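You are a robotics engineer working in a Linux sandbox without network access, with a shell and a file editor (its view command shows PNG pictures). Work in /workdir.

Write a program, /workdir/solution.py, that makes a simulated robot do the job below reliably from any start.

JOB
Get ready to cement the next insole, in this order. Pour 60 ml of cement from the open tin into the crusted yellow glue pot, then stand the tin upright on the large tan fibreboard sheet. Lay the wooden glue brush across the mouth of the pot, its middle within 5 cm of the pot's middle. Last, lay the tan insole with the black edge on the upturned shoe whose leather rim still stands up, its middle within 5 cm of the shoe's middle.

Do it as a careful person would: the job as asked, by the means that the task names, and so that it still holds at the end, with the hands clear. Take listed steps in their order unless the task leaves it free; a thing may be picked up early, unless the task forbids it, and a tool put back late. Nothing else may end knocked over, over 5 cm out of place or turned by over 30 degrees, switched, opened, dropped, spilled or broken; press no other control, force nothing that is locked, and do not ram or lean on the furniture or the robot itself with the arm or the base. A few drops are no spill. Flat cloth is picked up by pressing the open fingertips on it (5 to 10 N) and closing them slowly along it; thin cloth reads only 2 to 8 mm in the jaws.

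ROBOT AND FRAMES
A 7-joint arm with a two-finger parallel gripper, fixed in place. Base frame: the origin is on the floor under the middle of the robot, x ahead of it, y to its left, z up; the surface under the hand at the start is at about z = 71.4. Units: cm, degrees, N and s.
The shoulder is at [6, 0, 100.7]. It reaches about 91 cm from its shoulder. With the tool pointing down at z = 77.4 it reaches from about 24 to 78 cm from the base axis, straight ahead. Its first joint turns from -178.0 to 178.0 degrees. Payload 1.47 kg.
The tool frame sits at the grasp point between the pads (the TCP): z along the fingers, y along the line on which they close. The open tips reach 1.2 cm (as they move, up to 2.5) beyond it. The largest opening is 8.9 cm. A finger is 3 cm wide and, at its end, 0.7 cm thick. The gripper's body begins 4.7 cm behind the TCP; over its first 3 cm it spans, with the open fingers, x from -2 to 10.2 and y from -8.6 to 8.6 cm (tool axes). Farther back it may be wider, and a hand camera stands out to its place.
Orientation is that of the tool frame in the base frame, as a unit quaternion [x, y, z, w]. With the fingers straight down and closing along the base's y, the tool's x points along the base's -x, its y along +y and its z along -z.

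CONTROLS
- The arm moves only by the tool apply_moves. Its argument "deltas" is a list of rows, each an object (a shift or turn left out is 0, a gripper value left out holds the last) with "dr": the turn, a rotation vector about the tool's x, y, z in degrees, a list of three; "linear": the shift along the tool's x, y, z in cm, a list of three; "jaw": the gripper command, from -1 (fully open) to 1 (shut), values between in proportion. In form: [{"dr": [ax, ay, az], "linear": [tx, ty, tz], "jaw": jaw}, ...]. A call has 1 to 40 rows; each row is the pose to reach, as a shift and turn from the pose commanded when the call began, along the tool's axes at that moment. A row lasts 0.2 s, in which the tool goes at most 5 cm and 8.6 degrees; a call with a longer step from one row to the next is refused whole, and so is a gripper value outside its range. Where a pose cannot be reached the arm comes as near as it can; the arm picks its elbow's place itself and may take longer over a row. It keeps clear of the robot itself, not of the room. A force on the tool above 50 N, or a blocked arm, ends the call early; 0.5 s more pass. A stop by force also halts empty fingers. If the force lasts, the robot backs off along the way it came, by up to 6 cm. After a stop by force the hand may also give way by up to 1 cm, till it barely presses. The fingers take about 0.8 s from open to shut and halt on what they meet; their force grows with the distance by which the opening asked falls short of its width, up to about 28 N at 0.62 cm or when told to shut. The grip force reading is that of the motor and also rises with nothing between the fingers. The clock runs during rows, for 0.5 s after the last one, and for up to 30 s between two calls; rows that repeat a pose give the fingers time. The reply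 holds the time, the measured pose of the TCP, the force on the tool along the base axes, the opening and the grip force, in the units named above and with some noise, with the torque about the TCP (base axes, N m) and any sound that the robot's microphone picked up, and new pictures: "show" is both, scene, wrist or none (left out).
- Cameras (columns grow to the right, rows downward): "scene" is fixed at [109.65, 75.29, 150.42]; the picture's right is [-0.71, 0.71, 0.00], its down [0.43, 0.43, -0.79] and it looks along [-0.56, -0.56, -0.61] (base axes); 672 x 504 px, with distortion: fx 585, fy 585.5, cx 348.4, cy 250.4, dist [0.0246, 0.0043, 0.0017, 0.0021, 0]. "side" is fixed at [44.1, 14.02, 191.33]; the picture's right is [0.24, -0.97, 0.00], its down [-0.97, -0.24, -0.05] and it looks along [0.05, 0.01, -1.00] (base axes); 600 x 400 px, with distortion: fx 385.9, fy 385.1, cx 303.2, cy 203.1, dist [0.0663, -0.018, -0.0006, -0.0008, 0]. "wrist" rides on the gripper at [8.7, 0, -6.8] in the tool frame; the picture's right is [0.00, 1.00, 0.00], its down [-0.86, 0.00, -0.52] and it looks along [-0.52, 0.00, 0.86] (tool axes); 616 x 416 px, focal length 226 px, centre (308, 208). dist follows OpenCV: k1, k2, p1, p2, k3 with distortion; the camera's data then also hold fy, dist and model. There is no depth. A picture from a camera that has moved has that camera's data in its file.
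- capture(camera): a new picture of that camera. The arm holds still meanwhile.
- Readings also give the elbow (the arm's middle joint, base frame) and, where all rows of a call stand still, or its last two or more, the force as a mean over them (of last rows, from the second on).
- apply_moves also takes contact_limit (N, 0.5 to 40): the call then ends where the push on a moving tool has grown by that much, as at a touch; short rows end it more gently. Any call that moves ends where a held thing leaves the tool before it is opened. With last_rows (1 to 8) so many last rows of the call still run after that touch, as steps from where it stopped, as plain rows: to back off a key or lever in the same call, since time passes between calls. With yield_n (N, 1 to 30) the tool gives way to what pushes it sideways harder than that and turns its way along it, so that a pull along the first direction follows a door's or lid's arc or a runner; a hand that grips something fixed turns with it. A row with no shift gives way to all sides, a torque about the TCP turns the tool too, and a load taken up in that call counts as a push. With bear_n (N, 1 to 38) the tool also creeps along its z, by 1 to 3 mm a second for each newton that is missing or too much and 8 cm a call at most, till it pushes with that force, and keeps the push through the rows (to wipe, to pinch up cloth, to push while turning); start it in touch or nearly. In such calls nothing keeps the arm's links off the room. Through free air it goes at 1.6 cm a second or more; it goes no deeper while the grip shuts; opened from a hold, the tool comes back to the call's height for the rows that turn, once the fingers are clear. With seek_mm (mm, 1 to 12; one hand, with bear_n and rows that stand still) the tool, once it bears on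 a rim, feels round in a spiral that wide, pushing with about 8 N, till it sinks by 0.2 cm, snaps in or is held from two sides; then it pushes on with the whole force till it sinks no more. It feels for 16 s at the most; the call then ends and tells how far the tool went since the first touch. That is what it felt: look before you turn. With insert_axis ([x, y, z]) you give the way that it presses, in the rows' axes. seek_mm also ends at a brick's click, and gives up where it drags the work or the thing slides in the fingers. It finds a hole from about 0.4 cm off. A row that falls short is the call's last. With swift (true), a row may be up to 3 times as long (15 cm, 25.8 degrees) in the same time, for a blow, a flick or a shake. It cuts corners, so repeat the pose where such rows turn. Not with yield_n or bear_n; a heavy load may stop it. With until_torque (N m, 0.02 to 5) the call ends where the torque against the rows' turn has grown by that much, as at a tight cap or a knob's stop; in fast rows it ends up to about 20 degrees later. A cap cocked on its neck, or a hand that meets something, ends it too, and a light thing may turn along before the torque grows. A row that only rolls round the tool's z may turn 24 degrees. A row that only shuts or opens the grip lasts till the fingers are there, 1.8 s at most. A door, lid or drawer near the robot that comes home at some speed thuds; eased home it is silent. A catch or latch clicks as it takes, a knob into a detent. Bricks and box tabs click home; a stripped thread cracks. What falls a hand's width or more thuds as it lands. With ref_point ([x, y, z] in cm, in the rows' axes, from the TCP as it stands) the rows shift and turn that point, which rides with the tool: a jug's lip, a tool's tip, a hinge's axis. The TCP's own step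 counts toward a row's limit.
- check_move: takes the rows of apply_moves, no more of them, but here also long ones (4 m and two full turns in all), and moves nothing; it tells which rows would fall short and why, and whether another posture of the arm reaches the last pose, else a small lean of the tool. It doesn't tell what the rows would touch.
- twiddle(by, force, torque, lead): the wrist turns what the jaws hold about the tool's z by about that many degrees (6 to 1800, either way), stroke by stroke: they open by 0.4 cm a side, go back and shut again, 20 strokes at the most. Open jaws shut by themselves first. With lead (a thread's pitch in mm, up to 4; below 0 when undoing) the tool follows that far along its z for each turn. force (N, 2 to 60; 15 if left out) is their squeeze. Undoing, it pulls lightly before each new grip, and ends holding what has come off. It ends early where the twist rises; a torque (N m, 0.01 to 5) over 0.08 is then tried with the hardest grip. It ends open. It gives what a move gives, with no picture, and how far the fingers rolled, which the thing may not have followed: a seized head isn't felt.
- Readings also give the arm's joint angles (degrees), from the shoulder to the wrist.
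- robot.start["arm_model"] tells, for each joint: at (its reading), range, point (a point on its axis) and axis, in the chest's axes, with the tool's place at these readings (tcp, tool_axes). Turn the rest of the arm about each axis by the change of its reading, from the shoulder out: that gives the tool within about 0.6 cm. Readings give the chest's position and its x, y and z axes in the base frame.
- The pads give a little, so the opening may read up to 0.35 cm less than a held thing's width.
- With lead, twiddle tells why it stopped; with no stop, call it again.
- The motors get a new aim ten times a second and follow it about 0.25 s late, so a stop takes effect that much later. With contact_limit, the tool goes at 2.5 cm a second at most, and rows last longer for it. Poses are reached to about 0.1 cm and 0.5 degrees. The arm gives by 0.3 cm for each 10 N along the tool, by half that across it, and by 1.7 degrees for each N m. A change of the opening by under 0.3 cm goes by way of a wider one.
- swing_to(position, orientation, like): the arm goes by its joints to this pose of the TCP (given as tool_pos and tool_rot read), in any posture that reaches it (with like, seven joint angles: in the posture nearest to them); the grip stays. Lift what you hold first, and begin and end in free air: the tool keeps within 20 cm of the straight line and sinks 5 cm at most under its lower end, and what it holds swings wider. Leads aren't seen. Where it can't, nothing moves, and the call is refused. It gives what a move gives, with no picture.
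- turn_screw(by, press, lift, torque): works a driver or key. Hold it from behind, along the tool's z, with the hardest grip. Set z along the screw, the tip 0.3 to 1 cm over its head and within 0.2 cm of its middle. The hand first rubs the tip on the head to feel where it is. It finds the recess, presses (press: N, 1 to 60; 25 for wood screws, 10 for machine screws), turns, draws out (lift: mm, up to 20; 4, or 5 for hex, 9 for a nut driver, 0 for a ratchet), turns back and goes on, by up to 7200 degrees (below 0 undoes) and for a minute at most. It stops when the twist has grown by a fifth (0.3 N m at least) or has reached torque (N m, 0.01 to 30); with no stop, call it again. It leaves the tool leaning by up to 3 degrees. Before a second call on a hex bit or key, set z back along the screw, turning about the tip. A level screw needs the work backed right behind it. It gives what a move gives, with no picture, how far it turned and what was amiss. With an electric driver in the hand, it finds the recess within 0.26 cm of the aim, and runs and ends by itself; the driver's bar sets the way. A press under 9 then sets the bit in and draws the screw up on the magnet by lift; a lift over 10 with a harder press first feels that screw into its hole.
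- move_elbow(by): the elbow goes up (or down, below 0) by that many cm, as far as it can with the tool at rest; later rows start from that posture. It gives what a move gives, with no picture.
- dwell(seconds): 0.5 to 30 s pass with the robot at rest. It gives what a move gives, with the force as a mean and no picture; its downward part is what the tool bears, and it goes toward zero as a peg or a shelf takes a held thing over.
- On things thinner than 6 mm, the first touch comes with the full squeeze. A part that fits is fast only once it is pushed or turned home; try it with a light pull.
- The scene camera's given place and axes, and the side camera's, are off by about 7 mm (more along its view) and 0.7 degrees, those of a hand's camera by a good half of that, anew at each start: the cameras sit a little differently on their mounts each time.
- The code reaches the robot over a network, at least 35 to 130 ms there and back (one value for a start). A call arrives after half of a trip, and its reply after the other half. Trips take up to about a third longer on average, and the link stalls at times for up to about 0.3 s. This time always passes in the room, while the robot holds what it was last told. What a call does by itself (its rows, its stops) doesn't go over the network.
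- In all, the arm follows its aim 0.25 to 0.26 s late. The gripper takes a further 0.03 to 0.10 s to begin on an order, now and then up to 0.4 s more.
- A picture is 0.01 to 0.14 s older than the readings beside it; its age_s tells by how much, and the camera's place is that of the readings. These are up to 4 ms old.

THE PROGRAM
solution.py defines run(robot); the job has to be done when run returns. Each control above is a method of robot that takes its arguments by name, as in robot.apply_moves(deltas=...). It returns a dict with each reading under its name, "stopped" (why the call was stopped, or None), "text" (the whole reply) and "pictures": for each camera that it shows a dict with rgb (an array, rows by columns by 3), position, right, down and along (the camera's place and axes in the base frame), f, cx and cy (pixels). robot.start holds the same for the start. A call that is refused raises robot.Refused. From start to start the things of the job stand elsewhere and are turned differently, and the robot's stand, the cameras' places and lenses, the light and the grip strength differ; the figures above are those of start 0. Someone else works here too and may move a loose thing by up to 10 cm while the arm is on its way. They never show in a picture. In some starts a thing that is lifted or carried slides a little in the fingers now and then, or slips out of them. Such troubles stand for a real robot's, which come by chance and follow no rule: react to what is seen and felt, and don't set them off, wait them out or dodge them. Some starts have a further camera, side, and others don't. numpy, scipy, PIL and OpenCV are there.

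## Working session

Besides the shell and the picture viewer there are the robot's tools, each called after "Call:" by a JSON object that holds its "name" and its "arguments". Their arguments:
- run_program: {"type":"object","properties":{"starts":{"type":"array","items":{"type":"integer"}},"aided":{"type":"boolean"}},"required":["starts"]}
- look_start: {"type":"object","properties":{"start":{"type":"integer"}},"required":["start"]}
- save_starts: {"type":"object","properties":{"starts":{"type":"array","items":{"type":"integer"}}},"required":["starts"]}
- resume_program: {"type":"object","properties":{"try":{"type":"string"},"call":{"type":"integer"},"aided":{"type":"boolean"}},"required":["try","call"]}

Start 0 reads:
time: 0.0
tool_pos: [36.26, 14.8, 110.46]
tool_rot: [0.0, 1.0, 0.0, 0.0]
wrist_force: [-0.2, 0.3, 0.3]
ft_torque: [-0.04, 0.01, 0.02]
opening: 8.87
gripper_force: 0.1
joint angles: [68.8, -32.7, -30.1, 119.2, -15.7, 89.8, -137.2]
elbow: [3.97, -12.07, 127.75]
chest position: [-0.01, 0.0, 100.7]
chest axes: [[1.0, -0.0002, 0.0], [0.0002, 1.0, 0.0], [0.0, 0.0, 1.0]]
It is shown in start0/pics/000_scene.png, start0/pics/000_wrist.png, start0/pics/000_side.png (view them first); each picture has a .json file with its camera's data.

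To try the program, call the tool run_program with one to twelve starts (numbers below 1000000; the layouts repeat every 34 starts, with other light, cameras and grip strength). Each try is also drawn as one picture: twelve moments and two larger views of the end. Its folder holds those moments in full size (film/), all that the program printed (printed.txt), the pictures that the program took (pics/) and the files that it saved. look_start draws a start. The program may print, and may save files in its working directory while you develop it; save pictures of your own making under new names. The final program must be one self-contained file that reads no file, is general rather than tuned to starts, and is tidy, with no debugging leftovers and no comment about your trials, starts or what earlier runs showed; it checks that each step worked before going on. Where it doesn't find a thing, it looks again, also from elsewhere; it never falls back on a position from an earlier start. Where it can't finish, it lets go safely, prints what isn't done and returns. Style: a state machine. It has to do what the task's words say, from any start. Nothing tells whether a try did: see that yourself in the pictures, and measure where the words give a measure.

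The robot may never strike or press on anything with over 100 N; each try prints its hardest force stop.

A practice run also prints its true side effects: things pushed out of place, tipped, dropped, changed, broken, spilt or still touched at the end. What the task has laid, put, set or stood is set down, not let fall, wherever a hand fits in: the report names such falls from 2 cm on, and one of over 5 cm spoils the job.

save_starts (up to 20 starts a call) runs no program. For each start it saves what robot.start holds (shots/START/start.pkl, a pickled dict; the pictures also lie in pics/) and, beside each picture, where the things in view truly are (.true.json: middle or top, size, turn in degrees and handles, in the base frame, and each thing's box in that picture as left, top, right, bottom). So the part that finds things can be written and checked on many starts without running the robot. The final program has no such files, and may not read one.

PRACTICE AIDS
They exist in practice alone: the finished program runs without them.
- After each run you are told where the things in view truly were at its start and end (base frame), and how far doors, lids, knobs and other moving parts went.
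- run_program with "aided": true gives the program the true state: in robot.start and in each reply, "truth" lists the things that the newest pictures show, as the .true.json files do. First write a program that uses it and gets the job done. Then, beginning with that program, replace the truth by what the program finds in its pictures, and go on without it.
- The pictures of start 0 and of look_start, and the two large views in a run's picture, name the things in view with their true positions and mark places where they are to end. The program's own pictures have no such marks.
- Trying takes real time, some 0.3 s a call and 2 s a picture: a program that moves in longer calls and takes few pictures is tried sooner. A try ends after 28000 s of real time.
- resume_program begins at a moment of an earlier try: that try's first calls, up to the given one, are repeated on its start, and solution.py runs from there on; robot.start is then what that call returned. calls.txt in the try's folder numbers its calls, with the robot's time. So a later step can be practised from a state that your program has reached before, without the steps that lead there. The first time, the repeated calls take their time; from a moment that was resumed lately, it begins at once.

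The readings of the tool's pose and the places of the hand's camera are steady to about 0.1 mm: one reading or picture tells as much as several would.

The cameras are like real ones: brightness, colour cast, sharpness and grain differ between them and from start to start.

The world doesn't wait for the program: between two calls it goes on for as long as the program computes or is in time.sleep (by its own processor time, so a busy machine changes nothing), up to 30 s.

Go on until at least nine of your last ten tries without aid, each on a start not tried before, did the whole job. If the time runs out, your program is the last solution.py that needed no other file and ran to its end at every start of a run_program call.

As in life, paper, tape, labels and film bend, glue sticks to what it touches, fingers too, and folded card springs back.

```bash
cd /workdir; ls -laR . | head -50; cat start0/pics/*.json; nproc; free -g; python3 -V; python3 -c "import numpy, scipy, cv2, PIL; print(numpy.__version__, scipy.__version__, cv2.__version__, PIL.__version__)"; pip list 2>/dev/null
```

```text
.:
total 16
drwxr-xr-x  4 agent agent 4096 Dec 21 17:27 .
drwxr-xr-x 22 root  root  4096 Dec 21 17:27 ..
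drwxr-xr-x  2 agent agent 4096 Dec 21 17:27 pics
drwxr-xr-x  3 agent agent 4096 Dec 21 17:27 start0

./pics:
total 8
drwxr-xr-x 2 agent agent 4096 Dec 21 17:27 .
drwxr-xr-x 4 agent agent 4096 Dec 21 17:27 ..

./start0:
total 12
drwxr-xr-x 3 agent agent 4096 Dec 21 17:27 .
drwxr-xr-x 4 agent agent 4096 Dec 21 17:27 ..
drwxr-xr-x 2 agent agent 4096 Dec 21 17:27 pics

./start0/pics:
total 1320
drwxr-xr-x 2 agent agent   4096 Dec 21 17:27 .
drwxr-xr-x 3 agent agent   4096 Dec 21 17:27 ..
-rw-r--r-- 1 agent agent    272 Jan  1  1970 000_scene.json
-rw-r--r-- 1 agent agent 505386 Jan  1  1970 000_scene.png
-rw-r--r-- 1 agent agent    273 Jan  1  1970 000_side.json
-rw-r--r-- 1 agent agent 406804 Jan  1  1970 000_side.png
-rw-r--r-- 1 agent agent    190 Jan  1  1970 000_wrist.json
-rw-r--r-- 1 agent agent 410586 Jan  1  1970 000_wrist.png
{"position": [109.65, 75.29, 150.42], "right": [-0.7086, 0.7056, 0.0], "down": [0.4319, 0.4337, -0.7908], "along": [-0.558, -0.5604, -0.612], "f": 585.0, "cx": 348.4, "cy": 250.4, "fy": 585.5, "dist": [0.0246, 0.0043, 0.0017, 0.0021, 0], "model": "radial", "age_s": 0.108}{"position": [44.1, 14.02, 191.33], "right": [0.2393, -0.9709, 0.0], "down": [-0.9698, -0.239, -0.0492], "along": [0.0478, 0.0118, -0.9988], "f": 385.9, "cx": 303.2, "cy": 203.1, "fy": 385.1, "dist": [0.0663, -0.018, -0.0006, -0.0008, 0], "model": "radial", "age_s": 0.099}{"position": [27.61, 14.78, 117.28], "right": [0.0003, 1.0, -0.0], "down": [0.855, -0.0002, 0.5187], "along": [0.5187, -0.0002, -0.855], "f": 225.9, "cx": 308.0, "cy": 208.0, "age_s": 0.115}2
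               total        used        free      shared  buff/cache   available
Mem:               3           0           3           0           0           3
Swap:              0           0           0
Python 3.13.15
2.3.5 1.16.1 4.12.0 12.3.0
```

View /workdir/start0/pics/000_scene.png

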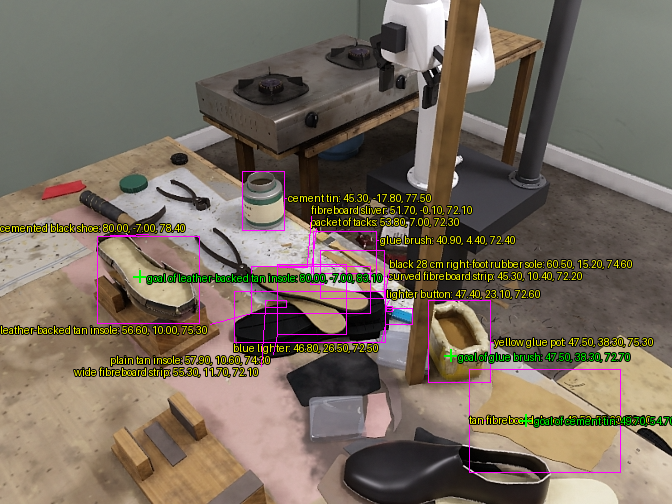

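View /workdir/start0/pics/000_wrist.png

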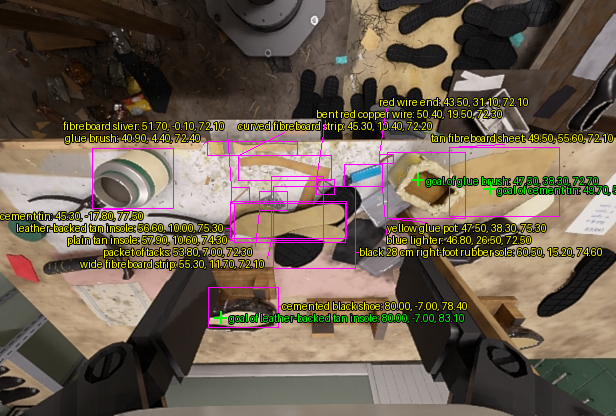

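View /workdir/start0/pics/000_side.png

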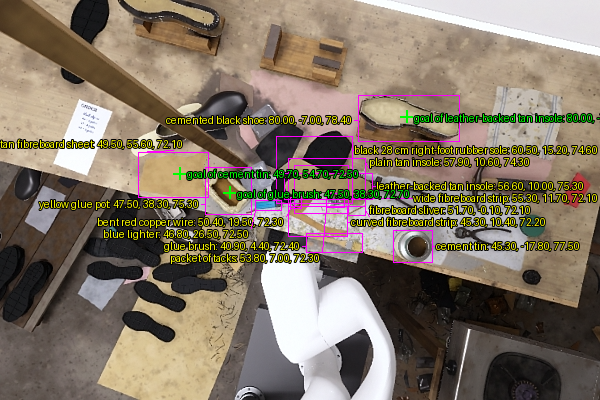

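Call:
{"name": "save_starts", "arguments": {"starts": [0,1,2,3,4,5,6,7,8,9,10,11,12,13,14,15,16,17,18,19]}}

```text
shots/0: start.pkl, pics/000_scene.true.json, pics/000_wrist.true.json, pics/000_side.true.json
shots/1: start.pkl, pics/000_scene.true.json, pics/000_wrist.true.json, pics/000_side.true.json
shots/2: start.pkl, pics/000_scene.true.json, pics/000_wrist.true.json, pics/000_side.true.json
shots/3: start.pkl, pics/000_scene.true.json, pics/000_wrist.true.json, pics/000_side.true.json
shots/4: start.pkl, pics/000_scene.true.json, pics/000_wrist.true.json, pics/000_side.true.json
shots/5: start.pkl, pics/000_scene.true.json, pics/000_wrist.true.json, pics/000_side.true.json
shots/6: start.pkl, pics/000_scene.true.json, pics/000_wrist.true.json, pics/000_side.true.json
shots/7: start.pkl, pics/000_scene.true.json, pics/000_wrist.true.json, pics/000_side.true.json
shots/8: start.pkl, pics/000_scene.true.json, pics/000_wrist.true.json, pics/000_side.true.json
shots/9: start.pkl, pics/000_scene.true.json, pics/000_wrist.true.json, pics/000_side.true.json
shots/10: start.pkl, pics/000_scene.true.json, pics/000_wrist.true.json, pics/000_side.true.json
shots/11: start.pkl, pics/000_scene.true.json, pics/000_wrist.true.json, pics/000_side.true.json
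shots/12: start.pkl, pics/000_scene.true.json, pics/000_wrist.true.json, pics/000_side.true.json
shots/13: start.pkl, pics/000_scene.true.json, pics/000_wrist.true.json, pics/000_side.true.json
shots/14: start.pkl, pics/000_scene.true.json, pics/000_wrist.true.json, pics/000_side.true.json
shots/15: start.pkl, pics/000_scene.true.json, pics/000_wrist.true.json, pics/000_side.true.json
shots/16: start.pkl, pics/000_scene.true.json, pics/000_wrist.true.json, pics/000_side.true.json
shots/17: start.pkl, pics/000_scene.true.json, pics/000_wrist.true.json, pics/000_side.true.json
shots/18: start.pkl, pics/000_scene.true.json, pics/000_wrist.true.json, pics/000_side.true.json
shots/19: start.pkl, pics/000_scene.true.json, pics/000_wrist.true.json, pics/000_side.true.json
```

```bash
cd /workdir; ls -R shots/0; python3 - <<'E'
import pickle, json, numpy as np
s=pickle.load(open('shots/0/start.pkl','rb'))
for k,v in s.items():
    if k=='pictures':
        for c,p in v.items(): print(c,{a:(b if a!='rgb' else b.shape) for a,b in p.items()})
    else: print(k,':',v)
for c in ['scene','wrist','side']:
    print(c); 
    t=json.load(open(f'shots/0/pics/000_{c}.true.json'))
    for x in (t if isinstance(t,list) else t.items()): print('  ',x)
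E
```

```text
shots/0:
pics
start.pkl

shots/0/pics:
000_scene.json
000_scene.png
000_scene.true.json
000_side.json
000_side.png
000_side.true.json
000_wrist.json
000_wrist.png
000_wrist.true.json
stopped : None
text : time: 0.0
tool_pos: [36.26, 14.8, 110.46]
tool_rot: [0.0, 1.0, 0.0, 0.0]
wrist_force: [-0.2, 0.3, 0.3]
ft_torque: [-0.04, 0.01, 0.02]
opening: 8.87
gripper_force: 0.1
joint angles: [68.8, -32.7, -30.1, 119.2, -15.7, 89.8, -137.2]
elbow: [3.97, -12.07, 127.75]
chest position: [-0.01, 0.0, 100.7]
chest axes: [[1.0, -0.0002, 0.0], [0.0002, 1.0, 0.0], [0.0, 0.0, 1.0]]
time : 0.0
tool_pos : [36.26, 14.8, 110.46]
tool_rot : [0.0, 1.0, 0.0, 0.0]
wrist_force : [-0.2, 0.3, 0.3]
ft_torque : [-0.04, 0.01, 0.02]
opening : 8.87
gripper_force : 0.1
joint angles : [68.8, -32.7, -30.1, 119.2, -15.7, 89.8, -137.2]
elbow : [3.97, -12.07, 127.75]
chest position : [-0.01, 0.0, 100.7]
chest axes : [[1.0, -0.0002, 0.0], [0.0002, 1.0, 0.0], [0.0, 0.0, 1.0]]
scene {'position': array([109.65,  75.29, 150.42]), 'right': array([-0.7086,  0.7056,  0.    ]), 'down': array([ 0.4319,  0.4337, -0.7908]), 'along': array([-0.558 , -0.5604, -0.612 ]), 'f': 585.0, 'cx': 348.4, 'cy': 250.4, 'fy': 585.5, 'dist': array([0.0246, 0.0043, 0.0017, 0.0021, 0.    ]), 'model': 'radial', 'age_s': 0.108, 'rgb': (504, 672, 3)}
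wrist {'position': array([ 27.61,  14.78, 117.28]), 'right': array([ 3.e-04,  1.e+00, -0.e+00]), 'down': array([ 8.550e-01, -2.000e-04,  5.187e-01]), 'along': array([ 5.187e-01, -2.000e-04, -8.550e-01]), 'f': 225.9, 'cx': 308.0, 'cy': 208.0, 'age_s': 0.115, 'rgb': (416, 616, 3)}
side {'position': array([ 44.1 ,  14.02, 191.33]), 'right': array([ 0.2393, -0.9709,  0.    ]), 'down': array([-0.9698, -0.239 , -0.0492]), 'along': array([ 0.0478,  0.0118, -0.9988]), 'f': 385.9, 'cx': 303.2, 'cy': 203.1, 'fy': 385.1, 'dist': array([ 0.0663, -0.018 , -0.0006, -0.0008,  0.    ]), 'model': 'radial', 'age_s': 0.099, 'rgb': (400, 600, 3)}
arm_model : {'at': [68.77, -32.66, -30.1, 119.24, -15.7, 89.78, -137.17], 'range': [[-175.0, 175.0], [-116.0, 118.0], [-175.0, 175.0], [-3.0, 181.0], [-175.0, 175.0], [-95.0, 178.0], [-175.0, 175.0]], 'point': [[6.0, 0.0, 0.0], [6.0, 0.0, 0.0], [0.27, -14.74, 24.67], [4.11, -12.13, 27.12], [30.68, 9.63, 34.45], [30.68, 9.63, 34.45], [36.26, 14.8, 24.75]], 'axis': [[0.0, 0.0, 1.0], [-0.9321, 0.3622, 0.0], [-0.1955, -0.503, 0.8419], [-0.6535, 0.7069, 0.2706], [0.7335, 0.6797, -0.0038], [-0.6797, 0.7335, 0.0], [0.0001, 0.0, -1.0]], 'slides': [False, False, False, False, False, False, False], 'tcp': [36.26, 14.8, 9.77], 'tool_axes': [[-1.0, 0.0002, -0.0001], [0.0002, 1.0, 0.0], [0.0001, 0.0, -1.0]]}
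scene
   ('time_s', 0.0)
   ('things', [{'name': 'cement tin', 'centre': [45.3, -17.8, 77.5], 'size': [9.0, 9.0, 11.0], 'yaw': 23.0, 'tilt': 0, 'foot_top_z': [72.0, 83.0], 'box': [242, 171, 284, 230]}, {'name': 'yellow glue pot', 'centre': [47.5, 38.3, 75.3], 'size': [12.1, 7.8, 6.6], 'yaw': -120.0, 'tilt': 0, 'foot_top_z': [72.0, 78.6], 'box': [428, 300, 490, 382]}, {'name': 'tan fibreboard sheet', 'centre': [49.5, 55.6, 72.1], 'size': [21.0, 16.4, 0.2], 'yaw': -90.0, 'tilt': 0, 'foot_top_z': [72.0, 72.2], 'box': [469, 369, 620, 472]}, {'name': 'glue brush', 'centre': [40.9, 4.4, 72.4], 'size': [17.3, 2.6, 0.8], 'yaw': -90.0, 'tilt': 0, 'foot_top_z': [72.0, 72.8], 'box': [313, 231, 376, 273]}, {'name': 'leather-backed tan insole', 'centre': [56.6, 10.0, 75.3], 'size': [26.2, 7.5, 0.7], 'yaw': -75.0, 'tilt': 6, 'foot_top_z': [73.5, 77.2], 'box': [251, 266, 370, 313]}, {'name': 'cemented black shoe', 'centre': [80.0, -7.0, 78.4], 'size': [28.5, 8.9, 8.7], 'yaw': 90.0, 'tilt': 1, 'foot_top_z': [73.9, 83.0], 'box': [97, 236, 199, 323]}, {'name': 'curved fibreboard strip', 'centre': [45.3, 10.4, 72.2], 'size': [19.1, 5.4, 0.2], 'yaw': -90.0, 'tilt': 2, 'foot_top_z': [72.0, 72.4], 'box': [320, 250, 384, 298]}, {'name': 'lighter button', 'centre': [47.4, 23.1, 72.6], 'moves': 'slides', 'axis': [-0.35, 0.94, 0.0], 'now': -0.0, 'shut_open': [0.0, 0.4], 'box': [386, 306, 392, 311]}, {'name': 'bent red copper wire', 'centre': [50.4, 19.5, 72.3], 'size': [5.2, 4.9, 0.3], 'yaw': -89.0, 'tilt': 3, 'foot_top_z': [71.9, 72.6]}, {'name': 'blue lighter', 'centre': [46.8, 26.5, 72.5], 'size': [8.0, 2.3, 1.1], 'yaw': -70.0, 'tilt': 0, 'foot_top_z': [72.0, 73.1], 'box': [385, 308, 412, 324]}, {'name': 'red wire end', 'centre': [43.5, 31.1, 72.1], 'size': [2.8, 2.0, 0.3], 'yaw': -90.0, 'tilt':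 0, 'foot_top_z': [72.0, 72.3]}, {'name': 'plain tan insole', 'centre': [57.9, 10.6, 74.3], 'size': [26.2, 6.9, 0.3], 'yaw': -102.0, 'tilt': 11, 'foot_top_z': [71.8, 76.9], 'box': [277, 264, 346, 334]}, {'name': 'black 28 cm right-foot rubber sole', 'centre': [60.5, 15.2, 74.6], 'size': [28.0, 9.4, 2.1], 'yaw': -36.0, 'tilt': 6, 'foot_top_z': [72.3, 76.9], 'box': [234, 291, 385, 342]}, {'name': 'packet of tacks', 'centre': [53.8, 7.0, 72.3], 'size': [4.9, 4.4, 0.7], 'yaw': -62.0, 'tilt': 0, 'foot_top_z': [72.0, 72.7], 'box': [310, 278, 323, 284]}, {'name': 'wide fibreboard strip', 'centre': [55.3, 11.7, 72.1], 'size': [14.1, 18.8, 0.2], 'yaw': -90.0, 'tilt': 0, 'foot_top_z': [72.0, 72.2], 'box': [265, 300, 286, 307]}, {'name': 'fibreboard sliver', 'centre': [51.7, -0.1, 72.1], 'size': [4.8, 4.3, 0.2], 'yaw': -90.0, 'tilt': 0, 'foot_top_z': [72.0, 72.2], 'box': [279, 264, 307, 267]}])
wrist
   ('time_s', 0.0)
   ('things', [{'name': 'cement tin', 'centre': [45.3, -17.8, 77.5], 'size': [9.0, 9.0, 11.0], 'yaw': 23.0, 'tilt': 0, 'foot_top_z': [72.0, 83.0], 'box': [92, 148, 173, 208]}, {'name': 'yellow glue pot', 'centre': [47.5, 38.3, 75.3], 'size': [12.1, 7.8, 6.6], 'yaw': -120.0, 'tilt': 0, 'foot_top_z': [72.0, 78.6], 'box': [387, 152, 465, 218]}, {'name': 'tan fibreboard sheet', 'centre': [49.5, 55.6, 72.1], 'size': [21.0, 16.4, 0.2], 'yaw': -90.0, 'tilt': 0, 'foot_top_z': [72.0, 72.2], 'box': [449, 147, 559, 216]}, {'name': 'glue brush', 'centre': [40.9, 4.4, 72.4], 'size': [17.3, 2.6, 0.8], 'yaw': -90.0, 'tilt': 0, 'foot_top_z': [72.0, 72.8], 'box': [207, 141, 297, 155]}, {'name': 'leather-backed tan insole', 'centre': [56.6, 10.0, 75.3], 'size': [26.2, 7.5, 0.7], 'yaw': -75.0, 'tilt': 6, 'foot_top_z': [73.5, 77.2], 'box': [230, 201, 346, 238]}, {'name': 'cemented black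 shoe', 'centre': [80.0, -7.0, 78.4], 'size': [28.5, 8.9, 8.7], 'yaw': 90.0, 'tilt': 1, 'foot_top_z': [73.9, 83.0], 'box': [208, 287, 278, 327]}, {'name': 'curved fibreboard strip', 'centre': [45.3, 10.4, 72.2], 'size': [19.1, 5.4, 0.2], 'yaw': -90.0, 'tilt': 2, 'foot_top_z': [72.0, 72.4], 'box': [238, 155, 331, 180]}, {'name': 'lighter button', 'centre': [47.4, 23.1, 72.6], 'moves': 'slides', 'axis': [-0.35, 0.94, 0.0], 'now': -0.0, 'shut_open': [0.0, 0.4]}, {'name': 'bent red copper wire', 'centre': [50.4, 19.5, 72.3], 'size': [5.2, 4.9, 0.3], 'yaw': -89.0, 'tilt': 3, 'foot_top_z': [71.9, 72.6], 'box': [316, 179, 334, 194]}, {'name': 'blue lighter', 'centre': [46.8, 26.5, 72.5], 'size': [8.0, 2.3, 1.1], 'yaw': -70.0, 'tilt': 0, 'foot_top_z': [72.0, 73.1], 'box': [344, 164, 382, 186]}, {'name': 'red wire end', 'centre': [43.5, 31.1, 72.1], 'size': [2.8, 2.0, 0.3], 'yaw': -90.0, 'tilt': 0, 'foot_top_z': [72.0, 72.3], 'box': [379, 154, 393, 163]}, {'name': 'plain tan insole', 'centre': [57.9, 10.6, 74.3], 'size': [26.2, 6.9, 0.3], 'yaw': -102.0, 'tilt': 11, 'foot_top_z': [71.8, 76.9], 'box': [234, 203, 345, 242]}, {'name': 'black 28 cm right-foot rubber sole', 'centre': [60.5, 15.2, 74.6], 'size': [28.0, 9.4, 2.1], 'yaw': -36.0, 'tilt': 6, 'foot_top_z': [72.3, 76.9], 'box': [273, 186, 355, 268]}, {'name': 'packet of tacks', 'centre': [53.8, 7.0, 72.3], 'size': [4.9, 4.4, 0.7], 'yaw': -62.0, 'tilt': 0, 'foot_top_z': [72.0, 72.7], 'box': [259, 191, 287, 210]}, {'name': 'wide fibreboard strip', 'centre': [55.3, 11.7, 72.1], 'size': [14.1, 18.8, 0.2], 'yaw': -90.0, 'tilt': 0, 'foot_top_z': [72.0, 72.2], 'box': [271, 176, 323, 240]}, {'name': 'fibreboard sliver', 'centre': [51.7, -0.1, 72.1], 'size': [4.8, 4.3, 0.2], 'yaw': -90.0, 'tilt': 0, 'foot_top_z': [72.0, 72.2], 'box':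 [231, 187, 249, 203]}])
side
   ('time_s', 0.0)
   ('things', [{'name': 'cement tin', 'centre': [45.3, -17.8, 77.5], 'size': [9.0, 9.0, 11.0], 'yaw': 23.0, 'tilt': 0, 'foot_top_z': [72.0, 83.0], 'box': [393, 230, 432, 262]}, {'name': 'yellow glue pot', 'centre': [47.5, 38.3, 75.3], 'size': [12.1, 7.8, 6.6], 'yaw': -120.0, 'tilt': 0, 'foot_top_z': [72.0, 78.6], 'box': [205, 167, 251, 214]}, {'name': 'tan fibreboard sheet', 'centre': [49.5, 55.6, 72.1], 'size': [21.0, 16.4, 0.2], 'yaw': -90.0, 'tilt': 0, 'foot_top_z': [72.0, 72.2], 'box': [138, 152, 208, 197]}, {'name': 'glue brush', 'centre': [40.9, 4.4, 72.4], 'size': [17.3, 2.6, 0.8], 'yaw': -90.0, 'tilt': 0, 'foot_top_z': [72.0, 72.8], 'box': [306, 233, 362, 252]}, {'name': 'leather-backed tan insole', 'centre': [56.6, 10.0, 75.3], 'size': [26.2, 7.5, 0.7], 'yaw': -75.0, 'tilt': 6, 'foot_top_z': [73.5, 77.2], 'box': [284, 173, 372, 199]}, {'name': 'cemented black shoe', 'centre': [80.0, -7.0, 78.4], 'size': [28.5, 8.9, 8.7], 'yaw': 90.0, 'tilt': 1, 'foot_top_z': [73.9, 83.0], 'box': [358, 95, 459, 141]}, {'name': 'curved fibreboard strip', 'centre': [45.3, 10.4, 72.2], 'size': [19.1, 5.4, 0.2], 'yaw': -90.0, 'tilt': 2, 'foot_top_z': [72.0, 72.4], 'box': [288, 206, 347, 236]}, {'name': 'lighter button', 'centre': [47.4, 23.1, 72.6], 'moves': 'slides', 'axis': [-0.35, 0.94, 0.0], 'now': -0.0, 'shut_open': [0.0, 0.4]}, {'name': 'bent red copper wire', 'centre': [50.4, 19.5, 72.3], 'size': [5.2, 4.9, 0.3], 'yaw': -89.0, 'tilt': 3, 'foot_top_z': [71.9, 72.6], 'box': [290, 197, 301, 208]}, {'name': 'blue lighter', 'centre': [46.8, 26.5, 72.5], 'size': [8.0, 2.3, 1.1], 'yaw': -70.0, 'tilt': 0, 'foot_top_z': [72.0, 73.1], 'box': [255, 200, 281, 210]}, {'name': 'red wire end', 'centre': [43.5, 31.1, 72.1], 'size': [2.8, 2.0, 0.3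], 'yaw': -90.0, 'tilt': 0, 'foot_top_z': [72.0, 72.3]}, {'name': 'plain tan insole', 'centre': [57.9, 10.6, 74.3], 'size': [26.2, 6.9, 0.3], 'yaw': -102.0, 'tilt': 11, 'foot_top_z': [71.8, 76.9], 'box': [288, 158, 365, 206]}, {'name': 'black 28 cm right-foot rubber sole', 'centre': [60.5, 15.2, 74.6], 'size': [28.0, 9.4, 2.1], 'yaw': -36.0, 'tilt': 6, 'foot_top_z': [72.3, 76.9], 'box': [276, 136, 352, 203]}, {'name': 'packet of tacks', 'centre': [53.8, 7.0, 72.3], 'size': [4.9, 4.4, 0.7], 'yaw': -62.0, 'tilt': 0, 'foot_top_z': [72.0, 72.7], 'box': [326, 193, 344, 207]}, {'name': 'wide fibreboard strip', 'centre': [55.3, 11.7, 72.1], 'size': [14.1, 18.8, 0.2], 'yaw': -90.0, 'tilt': 0, 'foot_top_z': [72.0, 72.2], 'box': [294, 165, 348, 213]}, {'name': 'fibreboard sliver', 'centre': [51.7, -0.1, 72.1], 'size': [4.8, 4.3, 0.2], 'yaw': -90.0, 'tilt': 0, 'foot_top_z': [72.0, 72.2], 'box': [347, 206, 365, 215]}])
```

```bash
cd /workdir; mkdir -p dev out; cat > dev/common.py <<'E'
import pickle, json, numpy as np, os, glob
def load(n):
    s=pickle.load(open(f'/workdir/shots/{n}/start.pkl','rb'))
    T={}
    for c in s['pictures']:
        for x in json.load(open(f'/workdir/shots/{n}/pics/000_{c}.true.json'))['things']:
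            T.setdefault(x['name'],x)
    return s,T
E
python3 - <<'E'
import sys; sys.path.insert(0,'dev')
from common import *
for n in range(20):
    s,T=load(n)
    print(n,s['tool_pos'],s['tool_rot'],s['chest position'],list(s['pictures']), s['joint angles'])
    for c in s['pictures']:
        p=s['pictures'][c]
        print('    cam',c,p['position'],p['along'],p['f'],p['rgb'].shape)
    for k in ['cement tin','yellow glue pot','tan fibreboard sheet','glue brush','leather-backed tan insole','plain tan insole','cemented black shoe']:
        x=T.get(k)
        if x: print('   ',k,x['centre'],x['size'],x['yaw'],x['tilt'],x['foot_top_z'])
        else: print('   ',k,None)
E
```

```text
0 [36.26, 14.8, 110.46] [0.0, 1.0, 0.0, 0.0] [-0.01, 0.0, 100.7] ['scene', 'wrist', 'side'] [68.8, -32.7, -30.1, 119.2, -15.7, 89.8, -137.2]
    cam scene [109.65  75.29 150.42] [-0.558  -0.5604 -0.612 ] 585.0 (504, 672, 3)
    cam wrist [ 27.61  14.78 117.28] [ 5.187e-01 -2.000e-04 -8.550e-01] 225.9 (416, 616, 3)
    cam side [ 44.1   14.02 191.33] [ 0.0478  0.0118 -0.9988] 385.9 (400, 600, 3)
    cement tin [45.3, -17.8, 77.5] [9.0, 9.0, 11.0] 23.0 0 [72.0, 83.0]
    yellow glue pot [47.5, 38.3, 75.3] [12.1, 7.8, 6.6] -120.0 0 [72.0, 78.6]
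    tan fibreboard sheet [49.5, 55.6, 72.1] [21.0, 16.4, 0.2] -90.0 0 [72.0, 72.2]
    glue brush [40.9, 4.4, 72.4] [17.3, 2.6, 0.8] -90.0 0 [72.0, 72.8]
    leather-backed tan insole [56.6, 10.0, 75.3] [26.2, 7.5, 0.7] -75.0 6 [73.5, 77.2]
    plain tan insole [57.9, 10.6, 74.3] [26.2, 6.9, 0.3] -102.0 11 [71.8, 76.9]
    cemented black shoe [80.0, -7.0, 78.4] [28.5, 8.9, 8.7] 90.0 1 [73.9, 83.0]
1 [36.77, -0.03, 107.79] [0.0, 1.0, 0.0, 0.0] [0.0, -0.02, 100.71] ['scene', 'wrist', 'side'] [75.4, -57.8, -42.7, 125.6, -35.8, 101.3, -138.8]
    cam scene [112.09 -14.59 161.73] [-0.5969  0.228  -0.7692] 495.5 (504, 672, 3)
    cam wrist [ 2.812e+01 -4.000e-02  1.146e+02] [ 0.5183  0.0014 -0.8552] 225.9 (416, 616, 3)
    cam side [ 37.55  30.79 191.6 ] [ 0.0562 -0.1556 -0.9862] 306.9 (400, 600, 3)
    cement tin [45.4, -13.8, 77.5] [9.0, 9.0, 11.0] -158.0 0 [72.0, 83.0]
    yellow glue pot [47.5, 43.3, 75.3] [12.1, 7.8, 6.6] -120.0 0 [72.0, 78.6]
    tan fibreboard sheet [49.5, 60.6, 72.1] [21.0, 16.4, 0.2] -90.0 0 [72.0, 72.2]
    glue brush [40.9, 9.4, 72.4] [17.3, 2.6, 0.8] -90.0 0 [72.0, 72.8]
    leather-backed tan insole [56.6, 15.0, 75.3] [26.2, 7.5, 0.7] -75.0 6 [73.5, 77.2]
    plain tan insole [57.9, 15.6, 74.3] [26.2, 6.9, 0.3] -102.0 11 [71.8, 76.9]
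    cemented black shoe [80.0, -2.0, 78.4] [28.5, 8.9, 8.7] 90.0 1 [73.9, 83.0]
2 [38.92, 3.85, 107.3] [0.0, 1.0, 0.0, 0.0] [0.01, -0.0, 100.69] ['scene', 'wrist', 'side'] [75.3, -48.0, -44.2, 124.1, -31.3, 93.8, -140.1]
    cam scene [118.    69.01 146.59] [-0.6475 -0.5097 -0.5665] 555.8 (504, 672, 3)
    cam wrist [ 30.29   3.87 114.05] [ 0.5189 -0.0011 -0.8549] 225.9 (416, 616, 3)
    cam side [ 59.95  22.68 191.5 ] [-0.0773 -0.1038 -0.9916] 456.2 (400, 600, 3)
    cement tin [45.8, -19.1, 77.5] [9.0, 9.0, 11.0] 113.0 0 [72.0, 83.0]
    yellow glue pot [47.5, 38.3, 75.3] [12.1, 7.8, 6.6] -120.0 0 [72.0, 78.6]
    tan fibreboard sheet [49.5, 55.6, 72.1] [21.0, 16.4, 0.2] -90.0 0 [72.0, 72.2]
    glue brush [40.9, 4.4, 72.4] [17.3, 2.6, 0.8] -90.0 0 [72.0, 72.8]
    leather-backed tan insole [56.6, 10.0, 75.3] [26.2, 7.5, 0.7] -75.0 6 [73.5, 77.2]
    plain tan insole [57.9, 10.6, 74.3] [26.2, 6.9, 0.3] -102.0 11 [71.8, 76.9]
    cemented black shoe [80.0, -7.0, 78.4] [28.5, 8.9, 8.7] 90.0 1 [73.9, 83.0]
3 [40.02, 35.34, 104.15] [0.0, 1.0, 0.0, 0.0] [-0.01, -0.0, 100.71] ['scene', 'wrist', 'side'] [45.9, 2.2, 0.3, 102.1, 0.0, 75.7, -133.8]
    cam scene [120.47  -7.37 157.24] [-0.6205  0.2266 -0.7507] 530.0 (504, 672, 3)
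    cam wrist [ 31.37  35.37 110.99] [ 5.174e-01 -5.000e-04 -8.557e-01] 225.9 (416, 616, 3)
    cam side [ 50.28  34.55 191.11] [ 0.0671 -0.09   -0.9937] 362.9 (400, 600, 3)
    cement tin [50.8, -4.7, 77.5] [9.0, 9.0, 11.0] 78.0 0 [72.0, 83.0]
    yellow glue pot [52.5, 48.3, 75.3] [12.1, 7.8, 6.6] -120.0 0 [72.0, 78.6]
    tan fibreboard sheet [54.5, 65.6, 72.1] [21.0, 16.4, 0.2] -90.0 0 [72.0, 72.2]
    glue brush [45.9, 14.4, 72.4] [17.3, 2.6, 0.8] -90.0 0 [72.0, 72.8]
    leather-backed tan insole [61.6, 20.0, 75.3] [26.2, 7.5, 0.7] -75.0 6 [73.5, 77.2]
    plain tan insole [62.9, 20.6, 74.3] [26.2, 6.9, 0.3] -102.0 11 [71.8, 76.9]
    cemented black shoe [85.0, 3.0, 78.4] [28.5, 8.9, 8.7] 90.0 1 [73.9, 83.0]
4 [41.96, -14.7, 107.63] [0.0, 1.0, 0.0, 0.0] [-0.02, 0.0, 100.72] ['scene', 'wrist', 'side'] [-40.1, -18.2, 14.9, 116.8, 4.7, 80.9, 153.4]
    cam scene [107.36  54.59 170.96] [-0.4985 -0.3907 -0.7738] 589.1 (504, 672, 3)
    cam wrist [ 33.31 -14.67 114.43] [ 0.5158 -0.0018 -0.8567] 225.9 (416, 616, 3)
    cam side [ 45.44  34.59 191.38] [-0.033  -0.2522 -0.9671] 271.6 (400, 600, 3)
    cement tin [50.2, -21.7, 77.5] [9.0, 9.0, 11.0] -42.0 0 [72.0, 83.0]
    yellow glue pot [52.5, 38.3, 75.3] [12.1, 7.8, 6.6] -120.0 0 [72.0, 78.6]
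    tan fibreboard sheet [54.5, 55.6, 72.1] [21.0, 16.4, 0.2] -90.0 0 [72.0, 72.2]
    glue brush [45.9, 4.4, 72.4] [17.3, 2.6, 0.8] -90.0 0 [72.0, 72.8]
    leather-backed tan insole [61.6, 10.0, 75.3] [26.2, 7.5, 0.7] -75.0 6 [73.5, 77.2]
    plain tan insole None
    cemented black shoe [85.0, -7.0, 78.4] [28.5, 8.9, 8.7] 90.0 1 [73.9, 83.0]
5 [32.25, 40.93, 106.81] [0.0, 1.0, 0.0, 0.0] [-0.0, 0.01, 100.7] ['scene', 'wrist', 'side'] [56.0, 1.4, 1.3, 98.7, 0.0, 79.9, -122.6]
    cam scene [ 64.48 -36.44 172.8 ] [-0.1364  0.4936 -0.8589] 483.8 (504, 672, 3)
    cam wrist [ 23.63  40.93 113.63] [ 5.168e-01 -7.000e-04 -8.561e-01] 225.9 (416, 616, 3)
    cam side [ 48.42  25.5  192.26] [ 0.0991 -0.1713 -0.9802] 265.3 (400, 600, 3)
    cement tin [53.7, -18.0, 77.5] [9.0, 9.0, 11.0] 0.0 0 [72.0, 83.0]
    yellow glue pot [52.5, 43.3, 75.3] [12.1, 7.8, 6.6] -120.0 0 [72.0, 78.6]
    tan fibreboard sheet [54.5, 60.6, 72.1] [21.0, 16.4, 0.2] -90.0 0 [72.0, 72.2]
    glue brush [45.9, 9.4, 72.4] [17.3, 2.6, 0.8] -90.0 0 [72.0, 72.8]
    leather-backed tan insole [61.6, 15.0, 75.3] [26.2, 7.5, 0.7] -75.0 6 [73.5, 77.2]
    plain tan insole None
    cemented black shoe [85.0, -2.0, 78.4] [28.5, 8.9, 8.7] 90.0 1 [73.9, 83.0]
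6 [23.96, 36.04, 104.82] [0.0, 1.0, 0.0, 0.0] [0.0, 0.01, 100.7] ['scene', 'wrist', 'side'] [64.4, -14.8, -0.8, 119.0, -0.2, 75.8, -116.3]
    cam scene [ 30.54 -42.44 154.54] [ 0.3118  0.629  -0.7121] 514.7 (504, 672, 3)
    cam wrist [ 15.3   36.07 111.63] [ 5.190e-01  3.000e-04 -8.548e-01] 225.9 (416, 616, 3)
    cam side [ 49.98  37.1  191.33] [-0.0469 -0.2102 -0.9765] 268.0 (400, 600, 3)
    cement tin [49.9, -4.9, 77.5] [9.0, 9.0, 11.0] -84.0 0 [72.0, 83.0]
    yellow glue pot [52.5, 48.3, 75.3] [12.1, 7.8, 6.6] -120.0 0 [72.0, 78.6]
    tan fibreboard sheet [54.5, 65.6, 72.1] [21.0, 16.4, 0.2] -90.0 0 [72.0, 72.2]
    glue brush [45.9, 14.4, 72.4] [17.3, 2.6, 0.8] -90.0 0 [72.0, 72.8]
    leather-backed tan insole [61.6, 20.0, 75.3] [26.2, 7.5, 0.7] -75.0 6 [73.5, 77.2]
    plain tan insole None
    cemented black shoe [85.0, 3.0, 78.4] [28.5, 8.9, 8.7] 90.0 1 [73.9, 83.0]
7 [41.62, 20.22, 104.36] [0.0, 1.0, 0.0, 0.0] [-0.0, -0.0, 100.71] ['scene', 'wrist', 'side'] [65.2, -16.1, -31.2, 118.3, -8.5, 75.7, -142.9]
    cam scene [122.31 100.44 181.81] [-0.4644 -0.5736 -0.6748] 696.0 (504, 672, 3)
    cam wrist [ 32.95  20.23 111.19] [ 0.5171  0.002  -0.8559] 225.9 (416, 616, 3)
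    cam side [ 44.79   3.66 189.32] [ 0.0621  0.0101 -0.998 ] 377.4 (400, 600, 3)
    cement tin [50.5, -13.2, 77.5] [9.0, 9.0, 11.0] 152.0 0 [72.0, 83.0]
    yellow glue pot [52.5, 43.3, 75.3] [12.1, 7.8, 6.6] -120.0 0 [72.0, 78.6]
    tan fibreboard sheet [54.5, 60.6, 72.1] [21.0, 16.4, 0.2] -90.0 0 [72.0, 72.2]
    glue brush [45.9, 9.4, 72.4] [17.3, 2.6, 0.8] -90.0 0 [72.0, 72.8]
    leather-backed tan insole [61.6, 15.0, 75.3] [26.2, 7.5, 0.7] -75.0 6 [73.5, 77.2]
    plain tan insole [62.9, 15.6, 74.3] [26.2, 6.9, 0.3] -102.0 11 [71.8, 76.9]
    cemented black shoe [85.0, -2.0, 78.4] [28.5, 8.9, 8.7] 90.0 1 [73.9, 83.0]
8 [40.13, 35.22, 103.73] [0.0, 1.0, 0.0, 0.0] [0.02, 0.0, 100.69] ['scene', 'wrist', 'side'] [45.6, 2.2, 0.3, 102.8, 0.0, 75.0, -134.1]
    cam scene [  8.58  91.65 150.9 ] [ 0.3321 -0.6585 -0.6753] 469.6 (504, 672, 3)
    cam wrist [ 31.52  35.23 110.52] [ 5.168e-01  1.000e-04 -8.561e-01] 225.9 (416, 616, 3)
    cam side [ 79.33  53.16 187.05] [-0.1978 -0.3571 -0.9129] 349.2 (400, 600, 3)
    cement tin [49.4, -17.6, 77.6] [9.0, 9.0, 11.0] -63.0 1 [71.9, 83.2]
    yellow glue pot [52.5, 43.3, 75.3] [12.1, 7.8, 6.6] -120.0 0 [72.0, 78.6]
    tan fibreboard sheet [54.5, 60.6, 72.1] [21.0, 16.4, 0.2] -90.0 0 [72.0, 72.2]
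    glue brush [45.9, 9.4, 72.4] [17.3, 2.6, 0.8] -90.0 0 [72.0, 72.8]
    leather-backed tan insole [61.6, 15.0, 75.3] [26.2, 7.5, 0.7] -75.0 6 [73.5, 77.2]
    plain tan insole None
    cemented black shoe [85.0, -2.0, 78.4] [28.5, 8.9, 8.7] 90.0 1 [73.9, 83.0]
9 [0.88, 43.55, 110.49] [-0.001, 1.0, 0.0, 0.0] [-0.0, -0.01, 100.71] ['scene', 'wrist', 'side'] [95.1, -7.4, 1.5, 102.4, 0.2, 85.0, -83.5]
    cam scene [ 92.01   8.46 160.14] [-0.5926  0.1875 -0.7833] 436.3 (504, 672, 3)
    cam wrist [ -7.85  43.55 117.32] [ 0.5167 -0.0009 -0.8561] 225.9 (416, 616, 3)
    cam side [ 17.92  32.19 189.65] [ 0.162  -0.0541 -0.9853] 288.7 (400, 600, 3)
    cement tin [54.3, 9.1, 77.5] [9.0, 9.0, 11.0] 10.0 0 [72.0, 83.0]
    yellow glue pot [13.5, 53.5, 75.3] [12.1, 7.8, 6.6] -75.0 0 [72.0, 78.6]
    tan fibreboard sheet [2.7, 67.3, 72.1] [21.0, 16.4, 0.2] -45.0 0 [72.0, 72.2]
    glue brush [32.9, 24.9, 72.4] [17.3, 2.6, 0.8] -45.0 0 [72.0, 72.8]
    leather-backed tan insole [40.0, 40.1, 75.3] [26.2, 7.5, 0.7] -30.0 6 [73.5, 77.2]
    plain tan insole None
    cemented black shoe [68.5, 44.6, 78.4] [28.5, 8.9, 8.7] 135.0 1 [73.9, 83.0]
10 [43.17, -4.29, 106.39] [0.0, 1.0, 0.0, 0.0] [-0.0, -0.02, 100.69] ['scene', 'wrist', 'side'] [73.9, -47.7, -53.8, 118.5, -36.8, 93.6, -151.4]
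    cam scene [116.86  84.42 147.11] [-0.6172 -0.5428 -0.5696] 577.9 (504, 672, 3)
    cam wrist [ 34.55  -4.25 113.22] [ 5.172e-01 -7.000e-04 -8.559e-01] 225.9 (416, 616, 3)
    cam side [ 26.24  56.81 188.12] [ 0.0821 -0.3412 -0.9364] 288.6 (400, 600, 3)
    cement tin [44.0, -13.6, 77.6] [9.0, 9.0, 11.0] 173.0 1 [72.0, 83.2]
    yellow glue pot [47.5, 48.3, 75.3] [12.1, 7.8, 6.6] -120.0 0 [72.0, 78.6]
    tan fibreboard sheet [49.5, 65.6, 72.1] [21.0, 16.4, 0.2] -90.0 0 [72.0, 72.2]
    glue brush [40.9, 14.4, 72.4] [17.3, 2.6, 0.8] -90.0 0 [72.0, 72.8]
    leather-backed tan insole [56.6, 20.0, 75.3] [26.2, 7.5, 0.7] -75.0 6 [73.5, 77.2]
    plain tan insole None
    cemented black shoe [80.0, 3.0, 78.4] [28.5, 8.9, 8.7] 90.0 1 [73.9, 83.0]
11 [43.61, -3.85, 102.46] [0.0, 1.0, -0.001, 0.001] [-0.0, -0.0, 100.69] ['scene', 'wrist', 'side'] [76.1, -51.0, -57.4, 123.8, -41.1, 89.8, -148.3]
    cam scene [126.52 -21.74 193.49] [-0.5536  0.2551 -0.7927] 689.0 (504, 672, 3)
    cam wrist [ 34.91  -3.81 109.25] [ 0.5189 -0.001  -0.8549] 225.9 (416, 616, 3)
    cam side [ 16.79  39.05 223.15] [ 0.2095 -0.1719 -0.9626] 497.8 (400, 600, 3)
    cement tin [45.5, -8.4, 77.5] [9.0, 9.0, 11.0] -111.0 0 [72.0, 83.0]
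    yellow glue pot [47.5, 48.3, 75.3] [12.1, 7.8, 6.6] -120.0 0 [72.0, 78.6]
    tan fibreboard sheet [49.5, 65.6, 72.1] [21.0, 16.4, 0.2] -90.0 0 [72.0, 72.2]
    glue brush [40.9, 14.4, 72.4] [17.3, 2.6, 0.8] -90.0 0 [72.0, 72.8]
    leather-backed tan insole [56.6, 20.0, 75.3] [26.2, 7.5, 0.7] -75.0 6 [73.5, 77.2]
    plain tan insole None
    cemented black shoe [80.0, 3.0, 78.4] [28.5, 8.9, 8.7] 90.0 1 [73.9, 83.0]
12 [44.7, 14.44, 112.48] [0.0, 1.0, 0.0, 0.001] [-0.0, 0.01, 100.68] ['scene', 'wrist', 'side'] [93.0, -25.7, -55.5, 102.5, -21.0, 92.5, -140.6]
    cam scene [-14.89 -50.29 155.4 ] [ 0.7014  0.1461 -0.6976] 549.1 (504, 672, 3)
    cam wrist [ 36.03  14.46 119.28] [ 0.5194 -0.0016 -0.8545] 225.9 (416, 616, 3)
    cam side [ 72.23   4.83 189.46] [-0.234  -0.2234 -0.9462] 301.6 (400, 600, 3)
    cement tin [30.9, -45.9, 77.6] [9.0, 9.0, 11.0] -91.0 1 [71.9, 83.2]
    yellow glue pot [71.2, -10.0, 75.3] [12.1, 7.8, 6.6] -165.0 0 [72.0, 78.6]
    tan fibreboard sheet [85.0, 0.8, 72.1] [21.0, 16.4, 0.2] -135.0 0 [72.0, 72.2]
    glue brush [42.6, -29.3, 72.4] [17.3, 2.6, 0.8] -135.0 0 [72.0, 72.8]
    leather-backed tan insole [57.7, -36.4, 75.3] [26.2, 7.5, 0.7] -120.0 6 [73.5, 77.2]
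    plain tan insole None
    cemented black shoe [62.2, -65.0, 78.4] [28.5, 8.9, 8.7] 45.0 1 [73.9, 83.0]
13 [5.72, 37.55, 105.23] [-0.001, 1.0, 0.0, 0.0] [0.01, 0.0, 100.71] ['scene', 'wrist', 'side'] [90.5, -20.2, -0.1, 123.1, 0.0, 77.0, -89.6]
    cam scene [ 65.55 -45.32 186.41] [-0.2043  0.6258 -0.7528] 696.0 (504, 672, 3)
    cam wrist [ -2.93  37.55 112.04] [ 0.5171  0.0012 -0.8559] 225.9 (416, 616, 3)
    cam side [ -8.35  55.54 182.45] [ 0.2963 -0.2308 -0.9268] 299.1 (400, 600, 3)
    cement tin [56.6, 10.7, 77.5] [9.0, 9.0, 11.0] -149.0 0 [72.0, 83.0]
    yellow glue pot [13.5, 53.5, 75.3] [12.1, 7.8, 6.6] -75.0 0 [72.0, 78.6]
    tan fibreboard sheet [2.7, 67.3, 72.1] [21.0, 16.4, 0.2] -45.0 0 [72.0, 72.2]
    glue brush [32.9, 24.9, 72.4] [17.3, 2.6, 0.8] -45.0 0 [72.0, 72.8]
    leather-backed tan insole [40.0, 40.1, 75.3] [26.2, 7.5, 0.7] -30.0 6 [73.5, 77.2]
    plain tan insole None
    cemented black shoe [68.5, 44.6, 78.4] [28.5, 8.9, 8.7] 135.0 1 [73.9, 83.0]
14 [36.3, -2.21, 108.85] [0.0, 1.0, 0.0, 0.0] [0.0, -0.0, 100.71] ['scene', 'wrist', 'side'] [73.0, -58.8, -41.7, 124.0, -35.9, 103.8, -141.7]
    cam scene [ 69.3 -63.9 151.1] [-0.2847  0.7366 -0.6135] 565.9 (504, 672, 3)
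    cam wrist [ 27.61  -2.17 115.69] [ 0.5162  0.0015 -0.8565] 225.9 (416, 616, 3)
    cam side [ 90.44   8.   190.16] [-0.3564  0.0342 -0.9337] 455.6 (400, 600, 3)
    cement tin [44.1, -20.4, 77.6] [9.0, 9.0, 11.0] 177.0 1 [72.0, 83.2]
    yellow glue pot [47.5, 48.3, 75.3] [12.1, 7.8, 6.6] -120.0 0 [72.0, 78.6]
    tan fibreboard sheet [49.5, 65.6, 72.1] [21.0, 16.4, 0.2] -90.0 0 [72.0, 72.2]
    glue brush [40.9, 14.4, 72.4] [17.3, 2.6, 0.8] -90.0 0 [72.0, 72.8]
    leather-backed tan insole [56.6, 20.0, 75.3] [26.2, 7.5, 0.7] -75.0 6 [73.5, 77.2]
    plain tan insole None
    cemented black shoe [80.0, 3.0, 78.4] [28.5, 8.9, 8.7] 90.0 1 [73.9, 83.0]
15 [39.91, -5.12, 110.24] [0.0, 1.0, 0.0, 0.0] [0.01, -0.0, 100.71] ['scene', 'wrist', 'side'] [-94.4, -56.4, 47.2, 115.7, 39.4, 105.7, 129.0]
    cam scene [114.05  -6.73 166.57] [-0.5602  0.1952 -0.805 ] 497.8 (504, 672, 3)
    cam wrist [ 31.01  -5.12 116.92] [ 0.5167  0.     -0.8561] 225.9 (416, 616, 3)
    cam side [ 37.53  12.4  189.83] [ 0.1666  0.0995 -0.981 ] 310.5 (400, 600, 3)
    cement tin [51.3, -9.5, 77.5] [9.0, 9.0, 11.0] 19.0 0 [72.0, 83.0]
    yellow glue pot [52.5, 48.3, 75.3] [12.1, 7.8, 6.6] -120.0 0 [72.0, 78.6]
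    tan fibreboard sheet [54.5, 65.6, 72.1] [21.0, 16.4, 0.2] -90.0 0 [72.0, 72.2]
    glue brush [45.9, 14.4, 72.4] [17.3, 2.6, 0.8] -90.0 0 [72.0, 72.8]
    leather-backed tan insole [61.6, 20.0, 75.3] [26.2, 7.5, 0.7] -75.0 6 [73.5, 77.2]
    plain tan insole None
    cemented black shoe [85.0, 3.0, 78.4] [28.5, 8.9, 8.7] 90.0 1 [73.9, 83.0]
16 [39.08, 2.17, 111.38] [0.001, 1.0, 0.001, 0.0] [-0.01, 0.01, 100.71] ['scene', 'wrist', 'side'] [85.4, -54.1, -44.7, 115.6, -36.2, 105.3, -135.7]
    cam scene [104.37 -14.94 162.25] [-0.5396  0.2671 -0.7984] 469.2 (504, 672, 3)
    cam wrist [ 30.47   2.18 118.18] [ 0.5176  0.0014 -0.8556] 225.9 (416, 616, 3)
    cam side [ 41.19  52.01 188.44] [-0.0353 -0.2892 -0.9566] 281.9 (400, 600, 3)
    cement tin [46.1, -3.7, 77.5] [9.0, 9.0, 11.0] 12.0 0 [72.0, 83.0]
    yellow glue pot [47.4, 48.3, 75.3] [12.1, 7.8, 6.6] -120.0 0 [72.0, 78.6]
    tan fibreboard sheet [49.5, 65.6, 72.1] [21.0, 16.4, 0.2] -90.0 0 [72.0, 72.2]
    glue brush [40.9, 14.4, 72.4] [17.3, 2.6, 0.8] -90.0 0 [72.0, 72.8]
    leather-backed tan insole [56.6, 20.0, 75.3] [26.2, 7.5, 0.7] -75.0 6 [73.5, 77.2]
    plain tan insole None
    cemented black shoe [80.0, 3.0, 78.4] [28.5, 8.9, 8.7] 90.0 1 [73.9, 83.0]
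17 [45.58, 27.82, 103.6] [0.0, 1.0, 0.0, 0.0] [-0.02, 0.02, 100.69] ['scene', 'wrist', 'side'] [32.5, 0.9, 2.7, 104.6, 0.0, 74.6, -144.9]
    cam scene [ 95.41  72.47 169.88] [-0.3597 -0.4995 -0.7881] 526.0 (504, 672, 3)
    cam wrist [ 36.93  27.84 110.41] [ 5.172e-01 -5.000e-04 -8.558e-01] 225.9 (416, 616, 3)
    cam side [ 83.25  11.38 186.51] [-0.2172  0.0447 -0.9751] 427.0 (400, 600, 3)
    cement tin [51.2, -12.0, 77.5] [9.0, 9.0, 11.0] 7.0 0 [72.0, 83.0]
    yellow glue pot [52.4, 43.3, 75.3] [12.1, 7.8, 6.6] -120.0 0 [72.0, 78.6]
    tan fibreboard sheet [54.5, 60.6, 72.1] [21.0, 16.4, 0.2] -90.0 0 [72.0, 72.2]
    glue brush [45.9, 9.4, 72.4] [17.3, 2.6, 0.8] -90.0 0 [72.0, 72.8]
    leather-backed tan insole [61.6, 15.0, 75.3] [26.2, 7.5, 0.7] -75.0 6 [73.5, 77.2]
    plain tan insole [62.9, 15.7, 74.3] [26.2, 6.9, 0.3] -102.0 11 [71.8, 76.9]
    cemented black shoe [85.0, -2.0, 78.4] [28.5, 8.9, 8.7] 90.0 1 [73.9, 83.0]
18 [27.77, 31.75, 101.99] [0.0, 1.0, 0.0, 0.0] [0.0, -0.0, 100.69] ['scene', 'wrist', 'side'] [55.6, -18.0, 0.0, 126.5, 0.0, 71.5, -124.4]
    cam scene [108.02 -19.16 167.37] [-0.5134  0.2277 -0.8274] 461.7 (504, 672, 3)
    cam wrist [ 19.11  31.77 108.8 ] [ 0.5173  0.001  -0.8558] 225.9 (416, 616, 3)
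    cam side [ 75.91  43.27 188.28] [-0.1687 -0.298  -0.9395] 364.9 (400, 600, 3)
    cement tin [49.8, -15.8, 77.5] [9.0, 9.0, 11.0] 94.0 0 [72.0, 83.0]
    yellow glue pot [52.5, 38.3, 75.3] [12.1, 7.8, 6.6] -120.0 0 [72.0, 78.6]
    tan fibreboard sheet [54.5, 55.6, 72.1] [21.0, 16.4, 0.2] -90.0 0 [72.0, 72.2]
    glue brush [45.9, 4.4, 72.4] [17.3, 2.6, 0.8] -90.0 0 [72.0, 72.8]
    leather-backed tan insole [61.6, 10.0, 75.3] [26.2, 7.5, 0.7] -75.0 6 [73.5, 77.2]
    plain tan insole None
    cemented black shoe [85.0, -7.0, 78.4] [28.5, 8.9, 8.7] 90.0 1 [73.9, 83.0]
19 [35.38, 40.02, 110.27] [0.0, 1.0, 0.0, 0.0] [-0.01, 0.01, 100.7] ['scene', 'wrist', 'side'] [53.2, 4.1, 0.6, 89.8, 0.0, 86.1, -126.2]
    cam scene [ 70.42 -40.88 165.19] [-0.2215  0.5618 -0.7971] 475.1 (504, 672, 3)
    cam wrist [ 26.69  40.04 117.1 ] [ 0.5188 -0.001  -0.8549] 225.9 (416, 616, 3)
    cam side [ 96.78   2.77 220.19] [-0.2798  0.0751 -0.9571] 534.1 (400, 600, 3)
    cement tin [49.5, -9.6, 77.6] [9.0, 9.0, 11.0] 167.0 1 [72.0, 83.1]
    yellow glue pot [52.4, 48.3, 75.3] [12.1, 7.8, 6.6] -120.0 0 [72.0, 78.6]
    tan fibreboard sheet [54.5, 65.6, 72.1] [21.0, 16.4, 0.2] -90.0 0 [72.0, 72.2]
    glue brush [45.9, 14.4, 72.4] [17.3, 2.6, 0.8] -90.0 0 [72.0, 72.8]
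    leather-backed tan insole [61.6, 20.0, 75.3] [26.2, 7.5, 0.7] -75.0 6 [73.5, 77.2]
    plain tan insole None
    cemented black shoe [85.0, 3.0, 78.4] [28.5, 8.9, 8.7] 90.0 1 [73.9, 83.0]
```

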